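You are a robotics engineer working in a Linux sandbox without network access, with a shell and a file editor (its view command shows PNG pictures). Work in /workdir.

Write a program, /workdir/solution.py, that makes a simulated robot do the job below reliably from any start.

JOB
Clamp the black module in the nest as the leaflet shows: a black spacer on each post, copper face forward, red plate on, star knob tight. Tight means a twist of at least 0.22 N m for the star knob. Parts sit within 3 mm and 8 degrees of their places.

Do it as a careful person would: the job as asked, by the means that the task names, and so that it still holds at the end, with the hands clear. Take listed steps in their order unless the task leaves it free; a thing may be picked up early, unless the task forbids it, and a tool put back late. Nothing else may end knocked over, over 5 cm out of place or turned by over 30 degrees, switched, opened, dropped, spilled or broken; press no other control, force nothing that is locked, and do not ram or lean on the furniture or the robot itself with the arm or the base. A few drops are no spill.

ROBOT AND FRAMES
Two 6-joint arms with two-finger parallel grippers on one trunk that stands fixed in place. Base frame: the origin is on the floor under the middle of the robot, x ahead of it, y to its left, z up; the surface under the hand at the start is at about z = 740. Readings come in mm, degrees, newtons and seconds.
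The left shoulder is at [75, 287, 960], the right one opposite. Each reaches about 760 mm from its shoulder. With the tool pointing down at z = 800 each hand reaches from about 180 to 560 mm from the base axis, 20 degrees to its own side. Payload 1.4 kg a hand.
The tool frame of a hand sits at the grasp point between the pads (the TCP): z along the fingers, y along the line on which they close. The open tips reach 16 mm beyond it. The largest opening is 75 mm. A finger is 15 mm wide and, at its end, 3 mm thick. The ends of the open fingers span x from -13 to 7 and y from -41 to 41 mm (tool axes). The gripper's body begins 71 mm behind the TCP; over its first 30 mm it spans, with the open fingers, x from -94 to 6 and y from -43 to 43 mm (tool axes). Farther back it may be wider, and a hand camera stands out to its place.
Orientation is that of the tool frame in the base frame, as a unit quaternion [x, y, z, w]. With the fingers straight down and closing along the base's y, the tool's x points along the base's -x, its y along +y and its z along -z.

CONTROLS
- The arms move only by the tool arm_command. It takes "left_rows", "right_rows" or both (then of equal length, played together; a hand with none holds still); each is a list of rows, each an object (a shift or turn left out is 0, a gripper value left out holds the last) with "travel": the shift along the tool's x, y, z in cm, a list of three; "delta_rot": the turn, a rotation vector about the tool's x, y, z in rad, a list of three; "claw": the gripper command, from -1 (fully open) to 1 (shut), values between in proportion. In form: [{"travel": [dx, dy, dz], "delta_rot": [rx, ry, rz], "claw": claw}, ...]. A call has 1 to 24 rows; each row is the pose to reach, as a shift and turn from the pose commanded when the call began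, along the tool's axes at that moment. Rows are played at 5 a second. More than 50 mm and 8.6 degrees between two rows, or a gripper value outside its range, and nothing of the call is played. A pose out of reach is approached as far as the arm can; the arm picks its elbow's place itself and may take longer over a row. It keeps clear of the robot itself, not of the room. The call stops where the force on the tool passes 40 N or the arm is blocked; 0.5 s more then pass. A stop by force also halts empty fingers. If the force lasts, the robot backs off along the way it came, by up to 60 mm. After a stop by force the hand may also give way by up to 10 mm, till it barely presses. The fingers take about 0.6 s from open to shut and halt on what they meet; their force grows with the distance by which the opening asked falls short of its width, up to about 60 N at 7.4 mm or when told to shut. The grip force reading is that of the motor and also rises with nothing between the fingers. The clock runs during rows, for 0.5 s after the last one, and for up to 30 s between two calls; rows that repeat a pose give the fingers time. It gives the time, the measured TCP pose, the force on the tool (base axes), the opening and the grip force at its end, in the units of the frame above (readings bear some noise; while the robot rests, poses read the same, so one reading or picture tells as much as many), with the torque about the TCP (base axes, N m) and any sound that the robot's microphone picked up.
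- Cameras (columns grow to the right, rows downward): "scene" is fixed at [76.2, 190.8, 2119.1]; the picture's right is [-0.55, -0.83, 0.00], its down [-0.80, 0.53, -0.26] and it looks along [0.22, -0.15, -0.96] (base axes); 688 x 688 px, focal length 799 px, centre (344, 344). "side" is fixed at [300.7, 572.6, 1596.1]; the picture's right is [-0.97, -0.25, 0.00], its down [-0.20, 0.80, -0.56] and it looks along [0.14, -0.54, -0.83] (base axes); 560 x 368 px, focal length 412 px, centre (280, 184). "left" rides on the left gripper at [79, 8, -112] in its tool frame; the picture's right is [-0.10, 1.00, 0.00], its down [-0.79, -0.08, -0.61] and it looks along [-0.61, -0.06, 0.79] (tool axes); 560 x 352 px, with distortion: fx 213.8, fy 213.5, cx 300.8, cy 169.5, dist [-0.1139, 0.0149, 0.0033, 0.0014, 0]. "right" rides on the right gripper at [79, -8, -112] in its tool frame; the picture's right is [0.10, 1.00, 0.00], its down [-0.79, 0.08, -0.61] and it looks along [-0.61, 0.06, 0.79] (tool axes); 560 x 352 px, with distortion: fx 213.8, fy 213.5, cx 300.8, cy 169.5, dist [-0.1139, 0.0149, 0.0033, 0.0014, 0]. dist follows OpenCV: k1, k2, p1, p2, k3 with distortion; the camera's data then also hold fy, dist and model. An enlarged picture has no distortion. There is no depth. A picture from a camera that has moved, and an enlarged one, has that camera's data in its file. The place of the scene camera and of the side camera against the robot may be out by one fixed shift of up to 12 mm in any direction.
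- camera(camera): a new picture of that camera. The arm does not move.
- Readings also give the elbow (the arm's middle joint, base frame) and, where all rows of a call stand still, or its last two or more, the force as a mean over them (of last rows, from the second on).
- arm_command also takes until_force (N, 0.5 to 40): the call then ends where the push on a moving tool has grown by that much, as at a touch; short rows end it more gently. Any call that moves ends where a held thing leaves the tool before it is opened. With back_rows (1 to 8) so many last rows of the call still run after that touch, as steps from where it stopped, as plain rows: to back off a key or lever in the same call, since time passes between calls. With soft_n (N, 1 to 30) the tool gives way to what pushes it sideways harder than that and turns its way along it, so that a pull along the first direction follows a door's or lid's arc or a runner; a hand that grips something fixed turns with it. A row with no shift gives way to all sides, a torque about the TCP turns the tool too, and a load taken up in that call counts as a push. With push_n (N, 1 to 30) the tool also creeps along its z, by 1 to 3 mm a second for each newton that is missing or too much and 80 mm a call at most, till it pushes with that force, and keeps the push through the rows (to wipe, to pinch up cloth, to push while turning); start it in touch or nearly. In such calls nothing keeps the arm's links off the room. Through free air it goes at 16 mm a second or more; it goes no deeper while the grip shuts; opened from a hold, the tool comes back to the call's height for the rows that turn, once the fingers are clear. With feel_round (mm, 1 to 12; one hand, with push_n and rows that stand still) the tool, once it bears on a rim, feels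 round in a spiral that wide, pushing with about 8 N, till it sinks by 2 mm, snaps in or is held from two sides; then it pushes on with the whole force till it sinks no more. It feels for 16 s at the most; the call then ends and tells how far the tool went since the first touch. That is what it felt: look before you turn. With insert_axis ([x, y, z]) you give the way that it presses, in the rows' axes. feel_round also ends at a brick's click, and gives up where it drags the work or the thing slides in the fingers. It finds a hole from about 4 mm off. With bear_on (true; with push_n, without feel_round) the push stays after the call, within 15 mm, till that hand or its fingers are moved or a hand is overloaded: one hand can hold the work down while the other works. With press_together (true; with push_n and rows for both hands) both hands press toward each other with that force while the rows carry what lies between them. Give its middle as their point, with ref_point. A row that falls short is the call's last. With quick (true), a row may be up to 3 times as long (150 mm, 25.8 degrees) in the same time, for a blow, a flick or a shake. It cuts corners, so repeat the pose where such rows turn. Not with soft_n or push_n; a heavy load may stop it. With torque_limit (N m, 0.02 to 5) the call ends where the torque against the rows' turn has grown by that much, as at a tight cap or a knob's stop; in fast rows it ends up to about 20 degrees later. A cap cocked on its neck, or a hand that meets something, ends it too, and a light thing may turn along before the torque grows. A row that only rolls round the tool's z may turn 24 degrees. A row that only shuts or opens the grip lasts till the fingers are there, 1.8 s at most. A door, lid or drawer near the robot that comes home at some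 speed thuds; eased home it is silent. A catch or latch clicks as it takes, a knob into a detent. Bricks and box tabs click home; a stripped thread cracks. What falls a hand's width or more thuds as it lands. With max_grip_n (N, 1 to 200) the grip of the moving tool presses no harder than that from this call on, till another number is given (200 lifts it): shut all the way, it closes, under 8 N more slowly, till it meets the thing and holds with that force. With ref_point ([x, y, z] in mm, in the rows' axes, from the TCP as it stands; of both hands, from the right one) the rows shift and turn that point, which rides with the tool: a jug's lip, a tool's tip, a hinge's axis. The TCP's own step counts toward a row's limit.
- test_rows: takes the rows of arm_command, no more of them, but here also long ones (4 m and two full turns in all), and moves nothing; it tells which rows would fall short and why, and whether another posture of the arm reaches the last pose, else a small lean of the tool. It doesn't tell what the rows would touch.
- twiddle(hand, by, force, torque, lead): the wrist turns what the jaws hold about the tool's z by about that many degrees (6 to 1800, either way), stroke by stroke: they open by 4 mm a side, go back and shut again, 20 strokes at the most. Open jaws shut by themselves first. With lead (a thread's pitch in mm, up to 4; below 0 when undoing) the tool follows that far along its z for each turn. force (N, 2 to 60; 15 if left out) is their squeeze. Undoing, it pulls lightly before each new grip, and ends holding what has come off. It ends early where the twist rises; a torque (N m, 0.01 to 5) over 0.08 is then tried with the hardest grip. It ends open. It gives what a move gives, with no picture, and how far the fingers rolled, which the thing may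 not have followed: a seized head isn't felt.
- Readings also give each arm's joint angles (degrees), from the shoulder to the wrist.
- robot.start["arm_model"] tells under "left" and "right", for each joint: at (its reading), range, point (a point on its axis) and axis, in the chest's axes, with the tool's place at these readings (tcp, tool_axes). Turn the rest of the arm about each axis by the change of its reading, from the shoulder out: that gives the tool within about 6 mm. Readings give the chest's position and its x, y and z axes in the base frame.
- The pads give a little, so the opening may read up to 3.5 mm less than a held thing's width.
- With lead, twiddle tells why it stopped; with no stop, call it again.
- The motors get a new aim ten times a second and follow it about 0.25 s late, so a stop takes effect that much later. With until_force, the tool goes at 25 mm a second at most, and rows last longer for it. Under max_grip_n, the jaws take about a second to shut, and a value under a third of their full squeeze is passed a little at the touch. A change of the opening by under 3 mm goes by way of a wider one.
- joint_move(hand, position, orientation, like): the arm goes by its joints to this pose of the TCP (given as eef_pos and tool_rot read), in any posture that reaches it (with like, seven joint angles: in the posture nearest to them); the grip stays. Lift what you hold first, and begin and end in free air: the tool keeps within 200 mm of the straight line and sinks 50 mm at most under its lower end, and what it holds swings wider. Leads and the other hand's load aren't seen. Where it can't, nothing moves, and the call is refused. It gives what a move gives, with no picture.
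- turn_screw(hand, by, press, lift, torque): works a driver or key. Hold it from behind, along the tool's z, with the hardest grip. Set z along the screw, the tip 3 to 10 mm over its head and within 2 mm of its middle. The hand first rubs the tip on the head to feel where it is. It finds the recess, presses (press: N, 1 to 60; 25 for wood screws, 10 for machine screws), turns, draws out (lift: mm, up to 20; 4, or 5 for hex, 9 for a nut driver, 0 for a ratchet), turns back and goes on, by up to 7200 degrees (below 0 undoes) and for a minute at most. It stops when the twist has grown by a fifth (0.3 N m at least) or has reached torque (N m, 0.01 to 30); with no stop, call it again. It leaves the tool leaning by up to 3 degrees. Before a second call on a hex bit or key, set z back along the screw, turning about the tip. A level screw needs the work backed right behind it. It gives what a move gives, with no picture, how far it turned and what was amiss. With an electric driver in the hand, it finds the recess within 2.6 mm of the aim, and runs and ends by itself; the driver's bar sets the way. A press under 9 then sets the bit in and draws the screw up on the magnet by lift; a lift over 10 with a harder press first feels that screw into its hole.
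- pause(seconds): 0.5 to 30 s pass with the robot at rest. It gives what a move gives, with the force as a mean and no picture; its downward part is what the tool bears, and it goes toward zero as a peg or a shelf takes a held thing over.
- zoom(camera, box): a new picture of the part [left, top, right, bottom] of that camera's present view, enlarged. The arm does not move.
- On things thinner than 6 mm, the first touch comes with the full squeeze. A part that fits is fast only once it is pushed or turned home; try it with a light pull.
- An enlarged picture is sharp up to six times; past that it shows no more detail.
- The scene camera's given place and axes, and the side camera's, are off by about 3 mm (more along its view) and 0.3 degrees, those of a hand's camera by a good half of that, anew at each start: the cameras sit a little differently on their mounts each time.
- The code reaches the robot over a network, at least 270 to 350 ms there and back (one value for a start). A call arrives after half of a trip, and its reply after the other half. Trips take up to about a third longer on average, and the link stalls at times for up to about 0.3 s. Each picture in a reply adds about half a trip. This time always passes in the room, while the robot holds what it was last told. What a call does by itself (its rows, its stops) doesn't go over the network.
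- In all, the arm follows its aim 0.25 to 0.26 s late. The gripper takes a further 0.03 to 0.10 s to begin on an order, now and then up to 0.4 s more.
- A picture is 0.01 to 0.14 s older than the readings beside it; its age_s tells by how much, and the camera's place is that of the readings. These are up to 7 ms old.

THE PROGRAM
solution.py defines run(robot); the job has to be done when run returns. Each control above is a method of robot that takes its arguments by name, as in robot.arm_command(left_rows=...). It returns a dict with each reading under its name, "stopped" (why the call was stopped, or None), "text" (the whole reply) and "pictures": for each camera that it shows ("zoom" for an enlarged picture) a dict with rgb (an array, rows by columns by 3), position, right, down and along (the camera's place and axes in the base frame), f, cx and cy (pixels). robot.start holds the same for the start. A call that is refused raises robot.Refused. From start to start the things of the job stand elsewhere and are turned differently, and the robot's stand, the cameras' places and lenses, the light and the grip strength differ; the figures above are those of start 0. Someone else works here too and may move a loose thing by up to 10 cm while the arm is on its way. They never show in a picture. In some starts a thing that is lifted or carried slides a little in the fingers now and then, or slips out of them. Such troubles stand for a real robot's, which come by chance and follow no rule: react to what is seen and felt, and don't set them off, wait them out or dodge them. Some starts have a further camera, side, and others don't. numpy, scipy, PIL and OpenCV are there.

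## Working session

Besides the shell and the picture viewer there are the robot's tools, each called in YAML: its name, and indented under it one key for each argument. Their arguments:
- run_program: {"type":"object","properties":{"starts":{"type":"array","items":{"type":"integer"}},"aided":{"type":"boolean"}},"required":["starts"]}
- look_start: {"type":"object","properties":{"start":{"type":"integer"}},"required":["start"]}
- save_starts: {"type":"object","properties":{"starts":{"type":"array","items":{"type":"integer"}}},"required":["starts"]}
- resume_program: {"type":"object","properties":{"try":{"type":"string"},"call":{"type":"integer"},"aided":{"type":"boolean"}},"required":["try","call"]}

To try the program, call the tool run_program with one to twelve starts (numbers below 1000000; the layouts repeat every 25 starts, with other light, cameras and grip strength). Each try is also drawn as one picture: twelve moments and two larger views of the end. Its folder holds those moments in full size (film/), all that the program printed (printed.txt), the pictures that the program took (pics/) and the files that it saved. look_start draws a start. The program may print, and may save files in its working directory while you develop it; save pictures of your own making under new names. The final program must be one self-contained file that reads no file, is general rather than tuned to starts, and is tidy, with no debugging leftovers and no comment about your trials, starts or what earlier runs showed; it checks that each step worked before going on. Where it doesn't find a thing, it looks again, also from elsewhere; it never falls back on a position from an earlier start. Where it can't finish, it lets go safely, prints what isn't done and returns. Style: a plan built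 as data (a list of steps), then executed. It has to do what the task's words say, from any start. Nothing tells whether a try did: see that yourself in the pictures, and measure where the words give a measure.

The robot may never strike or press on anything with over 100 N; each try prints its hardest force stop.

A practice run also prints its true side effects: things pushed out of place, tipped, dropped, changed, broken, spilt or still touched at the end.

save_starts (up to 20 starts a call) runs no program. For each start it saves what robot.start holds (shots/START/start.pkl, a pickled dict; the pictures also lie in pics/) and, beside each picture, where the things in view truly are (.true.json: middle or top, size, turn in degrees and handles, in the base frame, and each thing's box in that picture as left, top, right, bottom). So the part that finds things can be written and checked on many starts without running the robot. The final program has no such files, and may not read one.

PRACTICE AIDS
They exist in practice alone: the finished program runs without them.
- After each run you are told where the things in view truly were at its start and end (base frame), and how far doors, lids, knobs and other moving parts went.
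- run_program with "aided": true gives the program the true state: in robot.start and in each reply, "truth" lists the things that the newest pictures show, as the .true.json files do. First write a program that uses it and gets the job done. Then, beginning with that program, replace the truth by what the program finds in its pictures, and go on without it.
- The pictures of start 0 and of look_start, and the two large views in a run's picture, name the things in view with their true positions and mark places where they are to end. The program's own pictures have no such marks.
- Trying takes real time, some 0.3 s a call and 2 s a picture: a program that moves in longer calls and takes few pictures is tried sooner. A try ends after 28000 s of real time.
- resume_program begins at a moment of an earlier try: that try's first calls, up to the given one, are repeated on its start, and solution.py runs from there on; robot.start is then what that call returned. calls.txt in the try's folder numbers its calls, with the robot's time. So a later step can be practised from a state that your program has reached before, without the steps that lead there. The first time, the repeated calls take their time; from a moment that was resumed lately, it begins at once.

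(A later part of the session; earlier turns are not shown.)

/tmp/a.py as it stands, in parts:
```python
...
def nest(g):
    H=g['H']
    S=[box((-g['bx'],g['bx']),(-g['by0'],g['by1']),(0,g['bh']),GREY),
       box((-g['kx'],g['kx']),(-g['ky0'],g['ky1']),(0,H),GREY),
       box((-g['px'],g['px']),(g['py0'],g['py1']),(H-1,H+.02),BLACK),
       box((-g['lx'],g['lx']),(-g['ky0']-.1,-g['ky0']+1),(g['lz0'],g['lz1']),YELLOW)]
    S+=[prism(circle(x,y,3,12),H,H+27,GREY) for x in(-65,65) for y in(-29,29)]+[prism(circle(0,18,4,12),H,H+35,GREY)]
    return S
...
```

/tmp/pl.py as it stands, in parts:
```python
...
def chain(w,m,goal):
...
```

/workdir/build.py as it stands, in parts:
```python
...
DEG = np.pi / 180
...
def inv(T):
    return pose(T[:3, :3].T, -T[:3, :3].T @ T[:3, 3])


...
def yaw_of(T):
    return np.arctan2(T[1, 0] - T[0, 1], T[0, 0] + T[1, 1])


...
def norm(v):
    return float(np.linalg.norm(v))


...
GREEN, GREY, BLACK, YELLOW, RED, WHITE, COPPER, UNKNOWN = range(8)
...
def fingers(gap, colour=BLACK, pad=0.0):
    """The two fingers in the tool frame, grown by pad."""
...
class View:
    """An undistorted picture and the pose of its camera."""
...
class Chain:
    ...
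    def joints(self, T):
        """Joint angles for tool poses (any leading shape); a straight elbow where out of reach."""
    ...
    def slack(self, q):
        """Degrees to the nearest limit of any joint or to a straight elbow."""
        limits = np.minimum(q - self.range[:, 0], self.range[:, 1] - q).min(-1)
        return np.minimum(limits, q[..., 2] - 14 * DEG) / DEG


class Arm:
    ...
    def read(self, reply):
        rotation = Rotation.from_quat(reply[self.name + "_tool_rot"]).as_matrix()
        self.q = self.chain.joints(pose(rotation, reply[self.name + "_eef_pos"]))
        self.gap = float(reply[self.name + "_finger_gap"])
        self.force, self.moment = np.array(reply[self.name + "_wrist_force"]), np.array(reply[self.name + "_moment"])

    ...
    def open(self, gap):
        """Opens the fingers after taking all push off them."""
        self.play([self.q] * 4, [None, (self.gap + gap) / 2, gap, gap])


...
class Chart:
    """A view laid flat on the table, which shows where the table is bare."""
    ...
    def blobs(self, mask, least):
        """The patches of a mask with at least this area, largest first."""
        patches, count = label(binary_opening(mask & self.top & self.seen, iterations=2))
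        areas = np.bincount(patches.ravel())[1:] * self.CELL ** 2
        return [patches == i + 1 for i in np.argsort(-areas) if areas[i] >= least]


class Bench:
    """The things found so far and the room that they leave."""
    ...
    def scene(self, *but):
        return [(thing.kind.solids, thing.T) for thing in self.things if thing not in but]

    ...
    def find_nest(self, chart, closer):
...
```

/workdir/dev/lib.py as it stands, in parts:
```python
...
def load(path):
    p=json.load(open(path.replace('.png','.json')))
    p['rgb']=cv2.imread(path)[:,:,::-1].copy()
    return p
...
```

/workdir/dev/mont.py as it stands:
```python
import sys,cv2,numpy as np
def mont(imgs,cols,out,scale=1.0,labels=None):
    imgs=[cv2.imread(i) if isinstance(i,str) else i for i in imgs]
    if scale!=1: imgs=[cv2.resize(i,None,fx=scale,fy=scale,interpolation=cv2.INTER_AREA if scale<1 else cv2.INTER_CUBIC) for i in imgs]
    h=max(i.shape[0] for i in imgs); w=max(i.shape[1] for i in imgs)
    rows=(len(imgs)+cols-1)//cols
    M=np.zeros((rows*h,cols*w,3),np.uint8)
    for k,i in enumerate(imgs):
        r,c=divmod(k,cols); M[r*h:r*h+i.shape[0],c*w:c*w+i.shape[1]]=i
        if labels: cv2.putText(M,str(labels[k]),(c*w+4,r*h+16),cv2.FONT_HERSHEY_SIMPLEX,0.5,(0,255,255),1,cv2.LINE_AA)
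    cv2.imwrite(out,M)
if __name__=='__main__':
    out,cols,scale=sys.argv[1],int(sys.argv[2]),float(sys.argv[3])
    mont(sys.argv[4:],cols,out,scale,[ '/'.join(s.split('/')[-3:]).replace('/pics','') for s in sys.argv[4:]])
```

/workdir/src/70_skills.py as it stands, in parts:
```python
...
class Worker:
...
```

View /tmp/m.png

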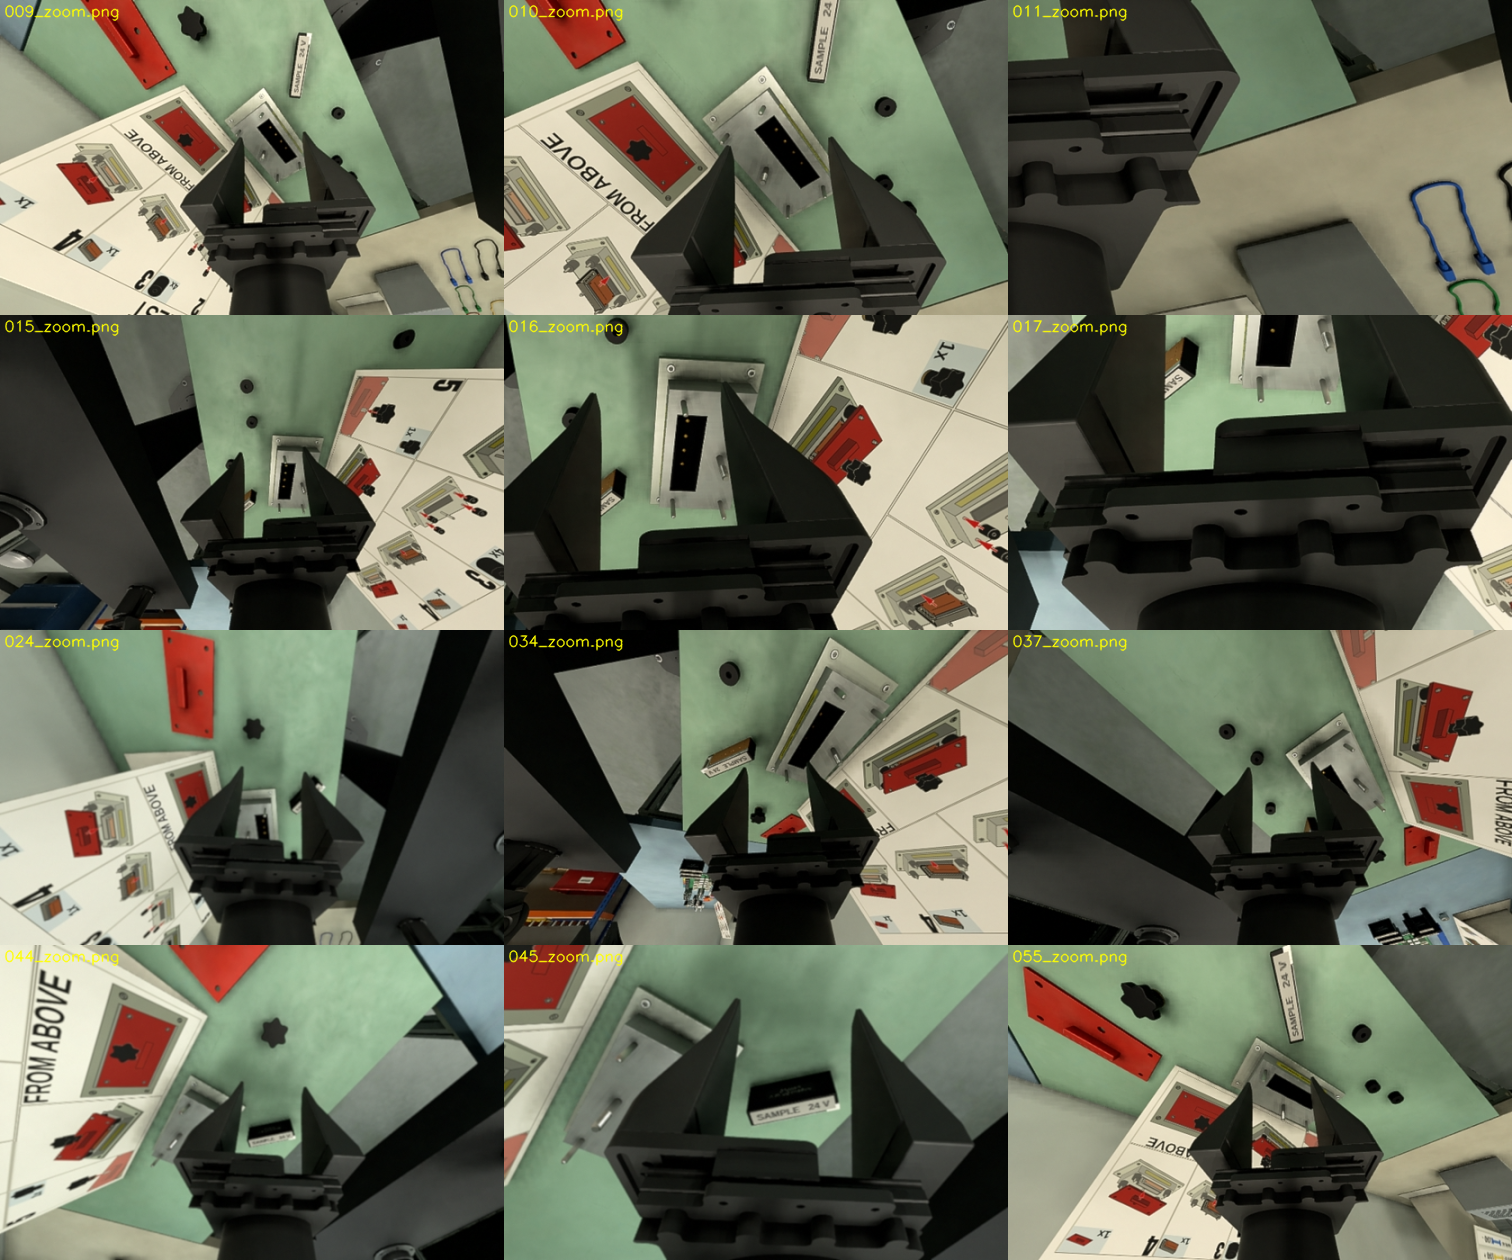

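```bash
cd /workdir; export OMP_NUM_THREADS=1; cat dev/lib.py | head -60; cat runs/034_start138/pics/009_zoom.json; cat build.py
```

```text
import glob,os,sys,pickle,json,time
_src=''.join(open(f).read() for f in sorted(glob.glob('/workdir/src/*.py')))
exec(compile(_src,'/workdir/build.py','exec'))
open('/workdir/build.py','w').write(_src)
sys.path.insert(0,'/workdir/dev')
from mont import mont
np.set_printoptions(suppress=True,precision=2,linewidth=170)
def load(path):
    p=json.load(open(path.replace('.png','.json')))
    p['rgb']=cv2.imread(path)[:,:,::-1].copy()
    return p
def draw(view,fits=(),k=2,gamma=.7,wire=()):
    im=cv2.resize((255*(view.rgb[:,:,::-1]/255)**gamma).astype(np.uint8),None,fx=k,fy=k,interpolation=cv2.INTER_CUBIC)
    for solids,T in wire:
        for s in solids:
            for e in s.edges:
                if (apply(inv(view.T)@T,e)[:,2]<10).any(): continue
                a,b=np.clip((view.project(apply(T,e))*k-.5)*16,-1e6,1e6).astype(int)
                cv2.line(im,tuple(map(int,a)),tuple(map(int,b)),(255,255,0),1,cv2.LINE_AA,4)
    for f in fits:
        i=0
        for o in f.outlines:
            n=len(o.points)
            if o.view is view:
                for p,g in zip(view.project(apply(f.T,o.points)),f.good[i:i+n]):
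                    cv2.circle(im,tuple(int(x) for x in (p*k-.5)*16),20,(0,255,0) if g else (255,0,255),-1,cv2.LINE_AA,4)
            i+=n
    return im
def Tread(r,h): return pose(Rotation.from_quat(r[h+'_tool_rot']).as_matrix(),r[h+'_eef_pos'])
def fitrec(run,n,skip=0):
    T,f,c,guess,Tf,clock=pickle.load(open(f'/workdir/runs/{run}/f{n:03d}.pkl','rb'))
    L=[l.split() for l in open(f'/workdir/runs/{run}/calls.txt') if l[0].isdigit()]
    after=sum(1 for l in L if l[3]=='zoom' and int(l[0])>clock)
    p=sorted(glob.glob(f'/workdir/runs/{run}/pics/*_zoom.png'))[-1-after]
    v=View(load(p),T); assert abs(v.f-f)<.2,(v.f,f)
    return v,guess,Tf
def fits(run):
    return [(int(l.split()[2]),l.split()[3],int(l.split()[0][1:-1])) for l in open(f'/workdir/runs/{run}/log.txt') if ' fit ' in l]
{"position": [361.5, -65.9, 1058.0], "right": [-0.8131, 0.5805, -0.0432], "down": [0.4962, 0.73, 0.4699], "along": [0.3044, 0.3607, -0.8817], "f": 166.0, "cx": 303.0, "cy": 172.9, "age_s": 0.041}"""Clamps the black module in the nest: four spacers, the module, the red plate and the star knob.

The parts are found by fitting their shapes to the pictures. Each arm learns its own errors from views
of the nest, and every pick and insertion is then steered and checked by the camera on the hand.
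"""
import itertools
from collections import namedtuple
from contextlib import suppress

import cv2
import numpy as np
from scipy.ndimage import binary_dilation, binary_erosion, binary_opening, label, maximum_filter
from scipy.optimize import least_squares
from scipy.spatial import ConvexHull
from scipy.spatial.transform import Rotation

DEG = np.pi / 180
TABLE_Z = 740.0


class Trouble(Exception):
    """A step did not work; the text says what was seen or felt."""


# ---------------------------------------------------------------- poses (4 x 4, mm)

def rot(vector):
    return cv2.Rodrigues(np.asarray(vector, float))[0]


def rotvec(R):
    return Rotation.from_matrix(R).as_rotvec()


def pose(R=np.eye(3), t=(0, 0, 0)):
    T = np.eye(4)
    T[:3, :3], T[:3, 3] = R, t
    return T


def shift(x=0.0, y=0.0, z=0.0):
    return pose(t=(x, y, z))


def upright(x, y, z, yaw):
    return pose(rot([0, 0, yaw]), (x, y, z))


def inv(T):
    return pose(T[:3, :3].T, -T[:3, :3].T @ T[:3, 3])


def apply(T, points):
    return np.asarray(points, float) @ T[:3, :3].T + T[:3, 3]


def nudge(six):
    """The pose with this shift and rotation vector."""
    return pose(rot(six[3:]), six[:3])


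def between(A, B):
    """Shift and rotation vector from pose A to pose B, in A's axes."""
    D = inv(A) @ B
    return np.r_[D[:3, 3], rotvec(D[:3, :3])]


def adjoint(T):
    """Turns a small nudge in the axes of pose T into the same nudge in the axes that T is given in."""
    R = T[:3, :3]
    return np.block([[R, np.cross(T[:3, 3], R.T).T], [np.zeros((3, 3)), R]])


def yaw_of(T):
    return np.arctan2(T[1, 0] - T[0, 1], T[0, 0] + T[1, 1])


def tilt_of(T):
    return np.arccos(np.clip(T[2, 2], -1, 1))


def wrap(angle, period=2 * np.pi):
    return (angle + period / 2) % period - period / 2


def norm(v):
    return float(np.linalg.norm(v))


def spread(mm, degrees):
    """Standard deviations of a pose; each argument is one number or three."""
    return np.r_[np.broadcast_to(mm, 3), np.broadcast_to(degrees, 3) * DEG].astype(float)


# ---------------------------------------------------------------- shapes

GREEN, GREY, BLACK, YELLOW, RED, WHITE, COPPER, UNKNOWN = range(8)
TYPICAL_RGB = np.array([[100, 140, 110], [120, 124, 120], [10, 10, 10], [140, 140, 20],
                        [160, 35, 25], [190, 192, 188], [130, 75, 35], [0, 0, 0]], float)


class Solid:
    """A convex piece of one colour, perhaps with round holes (x, y, radius) along z."""

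    def __init__(self, points, colour, holes=(), traced=True):
        points = np.asarray(points, float)
        hull = ConvexHull(points)
        self.planes = np.unique(hull.equations.round(6), axis=0)
        self.colour, self.holes, self.points = colour, holes, points[hull.vertices]
        self.middle = (points.min(0) + points.max(0)) / 2
        self.radius = np.linalg.norm(points - self.middle, axis=1).max()
        edges = [points[np.delete(hull.simplices[i], k)]
                 for i, near in enumerate(hull.neighbors) for k, j in enumerate(near)
                 if i < j and hull.equations[i, :3] @ hull.equations[j, :3] < 0.9999]
        for x, y, radius in holes:
            for z in (points[:, 2].min(), points[:, 2].max()):
                rim = np.array([(u, v, z) for u, v in circle(x, y, radius, 16)])
                edges += list(np.stack([rim, np.roll(rim, 1, 0)], 1))
        self.edges = np.array(edges if traced else np.zeros((0, 2, 3)))

    def moved(self, T):
        """A copy at another pose, without its holes."""
        return Solid(apply(T, self.points), self.colour)

    def depth(self, eye, rays):
        """How far along each ray from the eye the solid begins (inf where it is missed)."""
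        out = np.full(len(rays), np.inf)
        to = self.middle - eye
        near = np.flatnonzero(to @ to - (rays @ to) ** 2 / np.einsum("nc,nc->n", rays, rays) < self.radius ** 2)
        if not len(near):
            return out
        slope = self.planes[:, :3] @ rays[near].T + 1e-12
        cut = -(self.planes[:, :3] @ eye + self.planes[:, 3])[:, None] / slope
        enter = np.where(slope < 0, cut, -1e9).max(0)
        leave = np.where(slope > 0, cut, 1e9).min(0)
        hit = (enter < leave) & (enter > 0)
        for x, y, radius in self.holes:
            off = [np.linalg.norm(eye[:2] + rays[near, :2] * t[:, None] - (x, y), axis=1)
                   for t in (enter, leave)]
            hit &= np.maximum(*off) > radius
        out[near[hit]] = enter[hit]
        return out


def circle(x, y, radius, count=24):
    angles = np.arange(count) * 2 * np.pi / count
    radius = radius * (1 + (np.pi / count) ** 2 / 3)
    return np.c_[x + radius * np.cos(angles), y + radius * np.sin(angles)]


def prism(outline, z0, z1, colour, **more):
    return Solid([(x, y, z) for x, y in outline for z in (z0, z1)], colour, **more)


def box(xs, ys, zs, colour, bevel=0.0, **more):
    corners = np.array(list(itertools.product(xs, ys, zs)), float)
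    inward = bevel * np.sign(corners.mean(0) - corners)
    return Solid(np.unique(np.concatenate([corners + inward * (1 - axis) for axis in np.eye(3)]), axis=0), colour, **more)


def filled(solids, spacing):
    """Points spread through some solids."""
    pairs = [pair for solid in solids for pair in itertools.combinations(solid.points, 2)]
    points = np.concatenate([np.linspace(a, b, 2 + int(norm(a - b) / spacing)) for a, b in pairs])
    return points[np.unique((points / spacing).round(), axis=0, return_index=True)[1]]


# ---------------------------------------------------------------- the things of the job
# Each has its origin under its middle. The nest's x runs along it and its y to the back;
# a part has the nest's axes once it is in place.

DECK = 36.0
POSTS = [(x, y) for y in (29.0, -29.0) for x in (-65.0, 65.0)]
POST_TOP = DECK + 27.5
STUD, STUD_TOP = (0.0, 18.0), DECK + 39.5
POCKET = (0.0, -18.0, 10.0)
PLATE_TOP = DECK + 22
THREAD_LENGTH, PITCH = 6.7, 1.25


class Kind:
    """What a thing looks like (solids), the room it takes (bulk), its symmetry (period) and its weight (N).

    Its rests are its poses on level ground: upright, and after each of its falls (rotation vectors in degrees).
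    Let go within steady degrees of a rest, it comes to that rest.
    """

    def __init__(self, name, solids, bulk, period=2 * np.pi, weight=0.0, falls=(), steady=4):
        self.name, self.solids, self.bulk, self.period = name, solids, bulk, period
        self.weight, self.steady = weight, steady * DEG
        self.corners = np.concatenate([s.points for s in bulk])
        self.height = self.corners[:, 2].max()
        self.radius = np.linalg.norm(self.corners[:, :2], axis=1).max()
        self.middle = np.array([0, 0, self.height / 2])
        self.rests = [np.eye(4)] + [self.grounded(fall) for fall in falls]

    def grounded(self, degrees):
        """The pose in which it touches level ground when turned by this rotation vector."""
        R = rot(np.multiply(degrees, DEG))
        return pose(R, -np.r_[(R @ self.middle)[:2], (self.corners @ R[2]).min()])

    def shows_yaw(self, T):
        return self.period > 0 or tilt_of(T) > 0.1

    def rest(self, T):
        """The rest that a pose comes nearest to."""
        return max(self.rests, key=lambda rest: rest[2, :3] @ T[2, :3])

    def footing(self, T):
        """The level pose of the ground under a thing at pose T."""
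        ground = T @ inv(self.rest(T))
        return upright(*ground[:3, 3], yaw_of(ground))

    def levelled(self, T):
        """A measured pose made level, unless it is clearly askew."""
        return self.footing(T) @ self.rest(T) if tilt_of(T @ inv(self.rest(T))) < self.steady else T

    def settled(self, T):
        """A measured pose set on the table, unless it clearly lies on something else."""
        T = self.levelled(T)
        above = self.heights(T).min() - TABLE_Z
        return shift(z=-above) @ T if above < 12 else T

    def heights(self, T):
        return apply(T, self.corners)[:, 2]

    def turned(self, T, degrees):
        """A pose turned about the thing's middle by a rotation vector in the base's axes."""
        R, middle = rot(np.multiply(degrees, DEG)), apply(T, self.middle)
        return pose(R, middle - R @ middle) @ T


def nest_kind():
    def pin(x, y, radius, top):
        rings = ((radius, DECK), (radius, top - 3), (radius - 1.2, top))
        return Solid([(u, v, z) for r, z in rings for u, v in circle(x, y, r, 12)], GREY)

    pins = [pin(x, y, 3, POST_TOP) for x, y in POSTS] + [pin(*STUD, 4, STUD_TOP)]
    solids = [box((-100, 100), (-54.9, 54.9), (7.2, 7.3), GREY), box((-78, 78), (-44.6, 44), (7.3, DECK), GREY),
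              box((-50.7, 50.7), (-33.6, -2.5), (DECK - 1, DECK + 0.02), BLACK),
              box((-55, 55), (-44.7, -43.6), (16.5, 28.4), YELLOW)]
    walls = [box(xs, ys, (0, DECK), GREY) for xs, ys in (((-78, -49), (-44, 44)), ((49, 78), (-44, 44)),
                                                        ((-78, 78), (-44.6, -32)), ((-78, 78), (-4, 44)))]
    return Kind("nest", solids + pins, [box((-100, 100), (-55, 55), (0, 8), GREY)] + walls + pins)


def leaflet_kind():
    def board(y0, y1, z0, z1, colour, **more):
        return Solid([(x, y + z * 0.51, z) for x in (-210, 210) for y in (y0, y1) for z in (z0, z1)], colour, **more)
    return Kind("leaflet", [board(0, 2, 0, 100, WHITE), board(0, 2, 100, 265, UNKNOWN)], [board(0, 60, 0, 265, UNKNOWN)])


def module_kind():
    solids = [box((-45, 45), (-8.5, 10.3), (0, 41.75), BLACK, bevel=0.9), box((-41.2, 41.2), (-7, 8.2), (40, 41.9), WHITE),
              box((31.65, 45.1), (-9.4, -2.5), (8, 41.85), WHITE), box((-44.7, 31.9), (-9.35, -8.3), (35.9, 41.3), WHITE),
              box((-45.05, 31.55), (-9.4, -8.4), (2.9, 35.9), COPPER)]
    falls = [(180, 0, 0), (90, 0, 0), (-90, 0, 0), (0, 90, 0), (0, -90, 0)]
    return Kind("module", solids, [box((-45, 45), (-10, 10), (0, 42), BLACK)], weight=0.55, falls=falls)


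def plate_kind():
    holes = [(x, y, 4) for x, y in POSTS] + [(*STUD, 5)]
    solids = [box((-78, 78), (-39.9, 39.9), (0, 6), RED, holes=holes), box((-30, 30), (-15, -5), (6, 21), RED)]
    return Kind("plate", solids, solids, weight=1.8)


def knob_kind():
    lobe = np.array([(20.1, 1.5), (18.6, 3.9), (12.8, 7.4)])
    lobe = np.r_[lobe, lobe * (1, -1)]
    lobes = [prism(np.r_[lobe, -lobe] @ rot([0, 0, k * np.pi / 3])[:2, :2].T, 22, 34, BLACK) for k in range(3)]
    shank = prism(circle(0, 0, 10.3), 3.5, 22, BLACK)
    solids = lobes + [shank, prism(circle(0, 0, 10.3), 0, 3.5, UNKNOWN)]
    bulk = [prism(circle(0, 0, 10.3, 8), 0, 22, BLACK), prism(circle(0, 0, 19, 12), 22, 34, BLACK)]
    return Kind("knob", solids, bulk, np.pi / 3, weight=0.25, falls=[(70, 0, 0), (90, 0, 0)])


NEST, LEAFLET, MODULE, PLATE, KNOB = nest_kind(), leaflet_kind(), module_kind(), plate_kind(), knob_kind()
SPACER = Kind("spacer", [prism(circle(0, 0, 11, 32), 0, 15.8, BLACK)], [prism(circle(0, 0, 11, 12), 0, 16, BLACK)],
              period=0.0, falls=[(90, 0, 0)], steady=40)
TRUNK = Kind("trunk", [], [box((-100, 163), (-600, 600), (600, 893), UNKNOWN)])
NEEDED = {NEST: 1, SPACER: 4, MODULE: 1, PLATE: 1, KNOB: 1}


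def fingers(gap, colour=BLACK, pad=0.0):
    """The two fingers in the tool frame, grown by pad."""
    tip = [(5.2, 0, 16), (5.2, 2.6, 16), (-5.5, 0, 16), (-5.5, 2.6, 16), (5.7, 0, 14.5), (5.7, 3, 14.5), (-14.2, 0, 6)]
    middle = list(itertools.product((5.6, -28.2), (0.35, 7.6), (-11.2,)))
    root = list(itertools.product((6, -75), (5.4, 24.3), (-52,)))
    grow = pad * np.r_[np.eye(3), -np.eye(3)]
    pieces = [(np.array(points)[:, None] + grow).reshape(-1, 3) + (0, gap / 2, 0) for points in (tip + middle, middle + root)]
    return [Solid(points * (1, side, 1), colour) for side in (-1, 1) for points in pieces]

# ---------------------------------------------------------------- fitting shapes to pictures

class View:
    """An undistorted picture and the pose of its camera."""

    def __init__(self, picture, T=None):
        self.rgb = np.asarray(picture["rgb"], np.float32)
        self.f, self.centre = float(picture["f"]), np.array([picture["cx"], picture["cy"]], float)
        self.size = np.array(self.rgb.shape[1::-1])
        axes = np.array([picture["right"], picture["down"], picture["along"]], float).T
        self.given = pose(Rotation.from_matrix(axes).as_matrix(), picture["position"])
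        self.T = self.given if T is None else T

    def project(self, points):
        local = apply(inv(self.T), points)
        return self.centre + self.f * local[..., :2] / np.maximum(local[..., 2:], 1e-3)
< truncated lines 347-1355 >
... arm.held])
        fit = Fit([view], solids, T, spread(doubt, 0.4), others, reaches=(8, 5, 3, 2) if doubt < 2 else (14, 8, 5, 3, 2))
        return fit.T if fit.share > 0.5 else T

    def sight_held(self, arm):
        """Measures how the part sits in the fingers, in which it may have slid or swung."""
        thing, guess = arm.held, arm.T @ arm.grip
        view, solids, others = arm.look(thing.cage(6, guess)), thing.kind.solids, self.in_the_way(arm, thing)
        fit = Fit([view], solids, guess, HOLD_SIGMA, others, (22, 12, 6, 3, 3), arm.T)
        if fit.share < 0.95:
            slides = [arm.T @ nudge([0, 0, out, 0, swing * DEG, 0]) @ arm.grip for out in (0, 6) for swing in range(-24, 25, 6)]
            found = sweep(view, solids, slides, others, int(view.f / 16))
            wide = Fit([view], solids, guess, HOLD_SIGMA * (4, 1.5, 4, 2, 12, 2), others, (16, 10, 6, 3, 3), arm.T, found)
            if wide.share > fit.share + 0.05 and wide.count > 0.8 * fit.count:
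                fit = wide
        if fit.share < 0.4:
            raise Trouble(f"the {thing.kind.name} does not sit well in the fingers")
        arm.grip = inv(arm.T) @ fit.T

    def confirm(self, arm, thing):
        """Checks that a part stands at its place in the nest, from a second and third side if need be."""
        nest, kind = self.bench.nest, thing.kind
        for rank in range(3):
            if rank:
                self.overlook(arm, thing.T[:3, 3], rank - 1)
            view = arm.look(np.r_[nest.cage(0), thing.cage(0)])
            moved = self.sight_nest(arm, nest.T, 3, view) @ inv(nest.T)
            others = self.in_the_way(arm)[:1] + [(solids, moved @ T) for solids, T in self.bench.scene(thing)]
            fits = [Fit([view], kind.solids, moved @ thing.T @ upright(0, 0, 0, yaw * DEG), spread(1.5, (1, 1, 3)), others)
                    for yaw in (range(0, 60, 10) if kind is KNOB else [0])]
            fit = max(fits, key=lambda fit: fit.count * fit.share)
            off = fit.T[:3, 3] - (moved @ thing.T)[:3, 3]
            note("confirm", off, fit.share, fit.count, agreement(view, kind.solids, fit.T, others))
            if fit.share > 0.55 and norm(off) < 2.5 and agreement(view, kind.solids, fit.T, others) > 0.75:
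                return
        raise Trouble(f"the {kind.name} is not seen at its place")

    def keep(self, arm, thing):
        """Counts a part as in its place only if it is seen there."""
        try:
            self.confirm(arm, thing)
        except Trouble:
            self.bench.lose(thing, thing.T)
            raise

    # ---- handling

    def pick(self, transfer):
        """Grips a part and lifts it; False if it turned out to lie otherwise, so that the grip must be chosen anew."""
        arm, thing, grip = transfer.arm, transfer.thing, transfer.grip
        kind, width = thing.kind, transfer.width
        self.travel(arm, shift(z=CARRY_Z - TABLE_Z) @ thing.T @ grip, min(width + OPENING + 20, 75))
        seen = self.sight(arm, thing, thing.T, 30)
        change, thing.T = between(thing.T, kind.settled(seen)), kind.settled(seen)
        if norm(change[:3]) > 8 or norm(change[3:]) > 12 * DEG:
            return False
        rest, gap = kind.rest(seen), roomiest_gap(self.bench, thing, thing.T @ grip, width)
        hover = shift(*rest[2, :3] * (kind.heights(rest).max() + 6 - apply(rest @ grip, FINGER)[:, 2].min())) @ grip
        arm.line(seen @ hover, gap=gap)
        seen = self.sight(arm, thing, seen, 8)
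        if abs(between(arm.T, seen @ hover)[1]) > (gap - width) / 2 - 3.5:
            arm.reach(seen @ hover, 1.5)
        arm.line(seen @ shift(*rest[2, :3] * 2) @ grip, 8)
        arm.reach(seen @ grip, 1.0)
        seen = self.sight(arm, thing, seen, 5)
        arm.reach(seen @ grip, 2.5)
        off = between(arm.T, seen @ grip)
        if norm(off[:3]) > 7:
            raise Trouble(f"the fingers do not get round the {kind.name}")
        arm.play([arm.command] * 5, [(gap + width) / 2, width, 0, 0, 0])
        note("shut", off / [1, 1, 1, DEG, DEG, DEG], arm.gap)
        if abs(arm.gap - width + 1) > 4.5:
            raise Trouble(f"the fingers closed to {arm.gap:.0f} mm on the {kind.name}")
        arm.held = thing
        arm.grip = arm.first_grip = nudge(off * (1, 0, 1, 0, 1, 0)) @ inv(grip)
        self.rise(arm)
        return True

    def let_go(self, arm):
        arm.held = None
        arm.open(min(arm.gap + OPENING + 1.5, 75))
        self.rise(arm)

    def set_down(self, arm, goal):
        """Lowers the held part at a free pose until the table holds it back, and lets go."""
        tool = goal @ inv(arm.first_grip)
        self.travel(arm, shift(z=CARRY_Z - TABLE_Z) @ tool)
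        arm.line(shift(z=14) @ tool)
        for depth in range(2, 20, 5):
            arm.line(shift(z=-depth) @ tool, 4)
            note("setting", depth, arm.T[2, 3] - tool[2, 3], arm.force)
            if arm.T[2, 3] - tool[2, 3] > 3 - depth:
                break
        arm.held.T = arm.held.kind.settled(goal)
        self.let_go(arm)

    def fetch(self, kind, goal):
        """Takes a loose part into a hand that can bring it to its goal."""
        for _ in range(10):
            if not self.bench.loose(kind):
                raise Trouble(f"no {kind.name} is to be seen")
            transfer = choose(self.bench, self.arms, self.bench.loose(kind), goal)
            if not np.isfinite(transfer.cost):
                self.bench.lose(transfer.thing, transfer.thing.T)
                raise Trouble(f"no grip brings the {kind.name} to its place")
            arm, tool = transfer.arm, transfer.thing.T @ transfer.grip
            note("transfer", kind.name, arm.name, transfer.final, round(np.arccos(-tool[2, 2]) / DEG), transfer.cost, transfer.thing.T[:3, 3], transfer.thing.T[2, :3] * 10)
            try:
                picked = self.pick(transfer)
            except Trouble:
                arm.failed_at += [arm.roughly(tool)] * (arm.held is None)
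                raise
            if picked and transfer.final:
                return transfer
            if picked:
                self.set_down(arm, transfer.goal)
        raise Trouble(f"the {kind.name} cannot be brought within reach")

    def insert(self, arm, place, entry):
        """Lowers the held part onto its place in the nest, which it first meets at the entry height above it."""
        nest, drift = self.bench.nest.T, np.zeros(2)

        def error():
            return (inv(nest) @ arm.T @ arm.grip - place)[:3, 3]

        def tool(x, y, height):
            return nest @ shift(x, y, height) @ place @ inv(arm.grip)

        def sink(aim, height):
            """Lowers the part without turning the hand; tells whether it got there."""
            arm.line(shift(*nest[:3, :3] @ (np.r_[aim, height] - error())) @ arm.T, 3.5)
            note("down", error(), arm.force)
            return error()[2] < max(height + 3.5, 3)

        def shaken_down(height):
            arm.wiggle(1.0)
            note("wiggled", error(), arm.force)
            return error()[2] < max(height + 3.5, 3)

        self.travel(arm, tool(0, 0, max(CARRY_Z - (nest @ place)[2, 3], entry + 14)))
        for offset in np.array(PECKS):
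            self.sight_held(arm)
            slid = between(arm.first_grip, arm.grip)
            if norm(slid[:3]) > 9 or norm(slid[3:]) > 8 * DEG:
                raise Trouble(f"the {arm.held.kind.name} has slid in the fingers")
            nest, aim = self.sight_nest(arm, nest, 4), offset - drift
            arm.reach(tool(*aim, entry + 6), 1.5)
            nest = self.sight_nest(arm, nest, 1.5)
            note("above", error(), aim)
            arm.trim(arm.grip[:3, 3], tool(*aim, entry + 6))
            note("trimmed", error() - (*aim, 0))
            height, going = entry - 7, sink(aim, entry - 7)
            if not going:
                drift = np.clip(drift + 0.5 * (error()[:2] - offset), -2, 2)
            while (going or shaken_down(height)) and height > -3:
                height = max(error()[2] - 11, -3)
                going = sink(offset, height)
            self.sight_held(arm)
            note("seen", error(), arm.force)
            if error()[2] < 3.5 and norm(error()[:2]) < 4.5:
                return
            arm.line(shift(z=entry + 14 - error()[2]) @ arm.T, 8)
        raise Trouble(f"the {arm.held.kind.name} does not go down onto its place")

    def recover(self):
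        """Brings the working hand up empty, with what it held set down where it came from."""
        arm = self.busy
        if arm is None:
            return
        if arm.held is not None and arm.gap < EMPTY:
            self.bench.lose(arm.held, arm.T @ arm.grip)
            arm.held = None
        if arm.held is not None:
            self.rise(arm)
            self.set_down(arm, arm.held.T)
        elif arm.shut and arm.gap > EMPTY:
            self.let_go(arm)
        else:
            self.rise(arm)
            arm.open(60)

    # ---- the steps of the job

    def prepare(self):
        """Parks both arms, finds the nest and the parts, and calibrates the arms."""
        for arm in self.arms:
            self.busy = arm
            self.park()
        for camera in self.cameras:
            if self.bench.nest is None:
                self.survey_room(camera)
        if self.bench.nest is None:
            raise Trouble("the nest is not to be seen")
        for arm in self.arms:
            self.calibrate(arm)

    def put(self, kind, place, met_at, early=0.0):
        """Brings a part to its place in the nest, which it meets at one height; it may slide the last early mm."""
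        bench = self.bench
        goal = bench.nest.T @ shift(*place)
        if kind in bench.missing() and kind in bench.fallen and norm((bench.fallen[kind] - goal[:3, 3])[:2]) < 40:
            bench.things.append(Thing(kind, goal, fixed=True))
            with suppress(Trouble):
                return self.keep(self.nearest_arm(goal[:3, 3]), bench.things[-1])
        if bench.missing():
            self.search()
        transfer = self.fetch(kind, shift(z=early) @ goal)
        arm, thing = transfer.arm, transfer.thing
        self.insert(arm, inv(bench.nest.T) @ transfer.goal, met_at - place[2] - early)
        thing.T, thing.fixed = shift(z=-early) @ transfer.goal, True
        self.let_go(arm)
        self.keep(arm, thing)

    def tighten(self):
        """Runs the knob down its stud, stroke by stroke, until the twist has risen to TIGHT."""
        knob = next(thing for thing in self.bench.things if thing.kind is KNOB)
        seat = self.bench.nest.T @ shift(*STUD, PLATE_TOP)
        options = {arm: stroke_costs(self.bench, arm, knob, seat) for arm in self.arms}
        arm = min(options, key=lambda arm: options[arm].min())
        grip = GRIPS[KNOB].T[np.unravel_index(options[arm].argmin(), options[arm].shape)]
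        height, gap = knob.T[2, 3] - seat[2, 3], 2 * KNOB.radius + OPENING

        def tool(turn, lift=0.0):
            return seat @ upright(0, 0, height + lift, -turn) @ grip

        def turned():
            return -yaw_of(inv(seat) @ arm.T @ inv(grip))

        def twist():
            return (arm.moment + np.cross(arm.T[:3, 3] - seat[:3, 3], arm.force) / 1000)[2]

        def arc(first, last, lift=0.0):
            return [tool(turn, lift) for turn in np.linspace(first, last, 2 + int(abs(last - first) / (6.8 * DEG)))[1:]]

        self.travel(arm, tool(0, 30), gap)
        seat = self.sight_nest(arm, self.bench.nest.T, 3) @ shift(*STUD, PLATE_TOP)
        arm.line(tool(0, 2), 6)
        arm.reach(tool(0), 1.5)
        arm.play([arm.command] * 3, [30, 0, 0])
        felt = 0.0
        for stroke in range(70):
            if abs(arm.gap - 37) > 6:
                raise Trouble(f"the fingers closed to {arm.gap:.0f} mm on the knob")
            marks = np.linspace(0, STROKE, 2 if height > 0 and felt < 0.3 else 4)
            for first, last in zip(marks, marks[1:]):
                try:
                    arm.follow(arc(first, last, -4 if stroke % 12 < 2 else 0), torque_limit=GUARD)
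                except Trouble:
                    arm.follow([tool(turned() + 3 * DEG)] * 2)
                    break
                note("twist", stroke, last / DEG, turned() / DEG, float(twist()), arm.gap, (inv(seat) @ arm.T @ inv(grip))[:3, 3] - (0, 0, height))
                if twist() > TIGHT:
                    break
            felt = twist()
            height = max(height - PITCH * turned() / (2 * np.pi), 0)
            knob.T = seat @ shift(z=height)
            if felt > TIGHT:
                break
            back = arm.leading([arm.readings(T) for T in arc(turned(), 0)])
            arm.play([arm.q] * 4 + back + back[-1:] * 3, [None, gap, gap, gap] + [gap] * len(back) + [30, 0, 0])
        else:
            raise Trouble("the knob does not become tight")
        self.let_go(arm)
        knob.T = self.bench.nest.T @ shift(*STUD, PLATE_TOP)
        self.confirm(arm, knob)

    def finish(self):
        """Checks the plate once more and takes the hands clear."""
        self.confirm(self.busy or self.arms[0], next(thing for thing in self.bench.things if thing.kind is PLATE))
        self.park()


# ---------------------------------------------------------------- the plan

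Step = namedtuple("Step", "text skill arguments")
ATTEMPTS = 6


def build_plan():
    return [Step("find the nest and calibrate the arms", Worker.prepare, ()),
            *[Step(f"put a spacer on post {n}", Worker.put, (SPACER, (*post, DECK), POST_TOP))
              for n, post in enumerate(POSTS, 1)],
            Step("put the module in its pocket, copper face forward", Worker.put, (MODULE, POCKET, DECK, 8)),
            Step("put the red plate on", Worker.put, (PLATE, (0, 0, DECK + SPACER.height), STUD_TOP)),
            Step("set the star knob on the stud", Worker.put, (KNOB, (*STUD, PLATE_TOP + THREAD_LENGTH), STUD_TOP)),
            Step("tighten the star knob", Worker.tighten, ()),
            Step("check the plate and take the hands clear", Worker.finish, ())]


def succeeds(robot, what, action, *arguments):
    try:
        action(*arguments)
    except (Trouble, robot.Refused) as trouble:
        print(f"Trouble ({what}): {trouble}")
        note("TROUBLE", what, trouble)
        return False
    return True


def run(robot):
    worker, plan = Worker(robot), build_plan()
    for done, step in enumerate(plan):
        for _ in range(ATTEMPTS):
            note_step(worker, done)
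            if succeeds(robot, step.text, step.skill, worker, *step.arguments):
                break
            for _ in range(3):
                if succeeds(robot, "free the hand", worker.recover):
                    break
        else:
            succeeds(robot, "take the hands clear", worker.park)
            print("Not done: " + "; ".join(step.text for step in plan[done:]))
            return
    print("The module is clamped and the knob is tight.")
```

```bash
cd /workdir; export OMP_NUM_THREADS=1; cat > dev/nest_hand.py <<'E'
exec(open('/workdir/dev/lib.py').read())
def note(*a): pass
import base64,zlib
class R: pass
def arms_of(run):
    d=pickle.loads(zlib.decompress(base64.b64decode(open(f'/workdir/runs/{run}/state0.b64').read())))
    r=R(); r.start=d['start']; return Worker(r).arms
def hand_view(arms,path):
    v=View(load(path)); best=None
    for a in arms:
        T=v.given@inv(a.given_mount); q=a.chain.joints(T)
        s=a.chain.slack(q)-0.05*norm(T[:3,3]-a.chain.base)
        if best is None or s>best[0]: best=(s,a,q)
    _,a,q=best; a.q=q; v.T=a.T@a.mount
    return v,a
if __name__=='__main__':
  for run in ('034_start138','034_start139','034_start159'):
    arms=arms_of(run); fs=sorted(glob.glob(f'/workdir/runs/{run}/pics/*_zoom.png'))[:22]
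    for i,f in enumerate(fs):
        v,a=hand_view(arms,f)
        if v.f>200: continue
        hidden=[(fingers(60,UNKNOWN,6.0),a.T)]
        b=Bench(); asked=[]
        def closer(points):
            asked.append(1)
            k=i+len(asked)
            if k<len(fs):
                w,_=hand_view(arms,fs[k])
                if w.f>200 and norm(w.given[:3,3]-v.given[:3,3])<1: return w
            return v
        try:
            chart=Chart(v,hidden)
            areas=[int(x.sum()*4) for x in chart.blobs(chart.dark,700)]
            t=time.time()
            try: b.find_nest(chart,closer,hidden)
            except TypeError: b.find_nest(chart,closer)
            print(run,f[-12:],a.name,areas,len(asked),None if b.nest is None else (b.nest.T[:3,3].round(1),round(yaw_of(b.nest.T)/DEG,1),b.leaflet.T[:2,3].round(),round(yaw_of(b.leaflet.T)/DEG,1)),round(time.time()-t,1))
        except Trouble as e: print(run,f[-12:],e)
E
python3 dev/nest_hand.py; python3 - <<'E'
import json,glob
for s in (13,14,9):
    fs=glob.glob(f'/workdir/shots/{s}/pics/*scene.true.json')
    if fs:
        d=json.load(open(fs[0])); print(s,[x for x in (d if isinstance(d,list) else d.get('things',d)) if 'nest' in str(x)[:60] or 'leaflet' in str(x)[:60]])
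E
```

```text
034_start138 009_zoom.png left [3220, 2112, 1148, 1120] 2 None 0.7
034_start138 015_zoom.png left [3480, 2656, 736] 2 None 0.6
034_start138 024_zoom.png right [5508, 920] 0 None 0.0
034_start138 034_zoom.png left [1380, 1348] 0 None 0.0
034_start138 037_zoom.png left [9168, 7576] 0 None 0.0
034_start138 044_zoom.png right [35816, 2820, 864] 1 None 0.4
034_start138 055_zoom.png right [2300, 1496, 1080] 1 None 0.3
034_start138 060_zoom.png left [5872, 2624, 796] 1 None 0.3
034_start138 068_zoom.png right [10796, 1192] 0 None 0.0
034_start138 077_zoom.png left [3232, 2228, 1116, 1072] 2 None 0.9
034_start138 083_zoom.png left [3472, 2708, 700] 2 None 0.8
034_start139 010_zoom.png left [3324, 1260, 1168, 1096] 1 None 0.5
034_start139 015_zoom.png left [3704, 1468, 836] 1 None 0.4
034_start139 023_zoom.png right [4176, 1540] 2 None 0.6
034_start139 035_zoom.png left [10428, 1432, 1248, 964] 0 None 0.0
034_start139 038_zoom.png left [2112] 1 None 0.3
034_start139 046_zoom.png right [5356, 3328, 1764, 932, 908, 792, 772] 2 None 0.5
034_start139 048_zoom.png right [5460, 3308, 1748, 944, 888, 792, 776] 1 (array([552.4,  61.9, 740. ]), np.float64(-92.3), array([648.,  79.]), np.float64(-92.5)) 0.9
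034_start139 058_zoom.png left [3020, 1860, 828] 2 None 0.5
034_start139 063_zoom.png left [2276, 1880, 1428] 2 None 0.6
034_start139 072_zoom.png right [8744, 2016, 1212] 1 None 0.2
034_start139 082_zoom.png left [3364, 1268, 1176, 1036] 1 None 0.2
034_start159 009_zoom.png right [2452, 776] 1 None 0.3
034_start159 017_zoom.png left [3588, 780] 1 None 0.3
034_start159 025_zoom.png right [4636, 1140] 1 None 0.2
034_start159 036_zoom.png right [5540, 1188] 0 None 0.0
034_start159 043_zoom.png left [3340, 1548] 1 (array([501.2,  31.2, 740. ]), np.float64(-88.2), array([583.,  77.]), np.float64(-93.0)) 0.9
034_start159 044_zoom.png left [3248, 1600] 1 (array([501.8,  32.4, 740. ]), np.float64(-87.9), array([583.,  77.]), np.float64(-93.0)) 0.7
13 [{'name': 'nest spacer', 'centre': [597.0, 293.0, 748.0], 'size': [22.0, 22.0, 16.0], 'yaw': 143.0, 'tilt': 0, 'foot_top_z': [740.0, 756.0], 'box': [413, 233, 426, 247]}, {'name': 'nest spacer', 'centre': [347.0, 212.0, 748.0], 'size': [22.0, 22.0, 16.0], 'yaw': -140.0, 'tilt': 0, 'foot_top_z': [740.0, 756.0], 'box': [283, 279, 290, 293]}, {'name': 'nest spacer', 'centre': [356.0, 151.0, 748.0], 'size': [22.0, 22.0, 16.0], 'yaw': 127.0, 'tilt': 0, 'foot_top_z': [740.0, 756.0], 'box': [282, 311, 295, 325]}, {'name': 'nest spacer', 'centre': [307.0, 53.0, 748.0], 'size': [22.0, 22.0, 16.0], 'yaw': -30.0, 'tilt': 0, 'foot_top_z': [740.0, 756.0], 'box': [254, 367, 268, 380]}, {'name': 'nest leaflet', 'centre': [626.0, 37.0, 873.0], 'size': [420.0, 193.0, 265.0], 'yaw': -92.0, 'tilt': 0, 'foot_top_z': [740.0, 1005.0], 'box': [387, 206, 521, 514]}]
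14 [{'name': 'nest spacer', 'centre': [572.0, 398.0, 748.0], 'size': [22.0, 22.0, 16.0], 'yaw': 91.0, 'tilt': 0, 'foot_top_z': [740.0, 756.0], 'box': [132, 422, 152, 440]}, {'name': 'nest spacer', 'centre': [429.0, 377.0, 748.0], 'size': [22.0, 22.0, 16.0], 'yaw': -40.0, 'tilt': 0, 'foot_top_z': [740.0, 756.0], 'box': [212, 491, 230, 510]}, {'name': 'nest spacer', 'centre': [459.0, 123.0, 748.0], 'size': [22.0, 22.0, 16.0], 'yaw': -87.0, 'tilt': 0, 'foot_top_z': [740.0, 756.0], 'box': [341, 352, 357, 371]}, {'name': 'nest spacer', 'centre': [445.0, 255.0, 748.0], 'size': [22.0, 22.0, 16.0], 'yaw': 106.0, 'tilt': 0, 'foot_top_z': [740.0, 756.0], 'box': [275, 422, 292, 440]}]
9 [{'name': 'nest spacer', 'centre': [359.0, 321.0, 748.0], 'size': [22.0, 22.0, 16.0], 'yaw': -31.0, 'tilt': 0, 'foot_top_z': [740.0, 756.0], 'box': [286, 141, 302, 153]}, {'name': 'nest spacer', 'centre': [410.0, 174.0, 748.0], 'size': [22.0, 22.0, 16.0], 'yaw': -47.0, 'tilt': 0, 'foot_top_z': [740.0, 756.0], 'box': [339, 230, 355, 249]}, {'name': 'nest spacer', 'centre': [370.0, 104.0, 748.0], 'size': [22.0, 22.0, 16.0], 'yaw': -90.0, 'tilt': 0, 'foot_top_z': [740.0, 756.0], 'box': [318, 284, 335, 302]}, {'name': 'nest spacer', 'centre': [605.0, 387.0, 748.0], 'size': [22.0, 22.0, 16.0], 'yaw': -52.0, 'tilt': 0, 'foot_top_z': [740.0, 756.0], 'box': [449, 66, 466, 86]}, {'name': 'nest leaflet', 'centre': [677.0, 32.0, 873.0], 'size': [420.0, 193.0, 265.0], 'yaw': -95.0, 'tilt': 0, 'foot_top_z': [740.0, 1005.0], 'box': [471, 68, 688, 469]}]
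```

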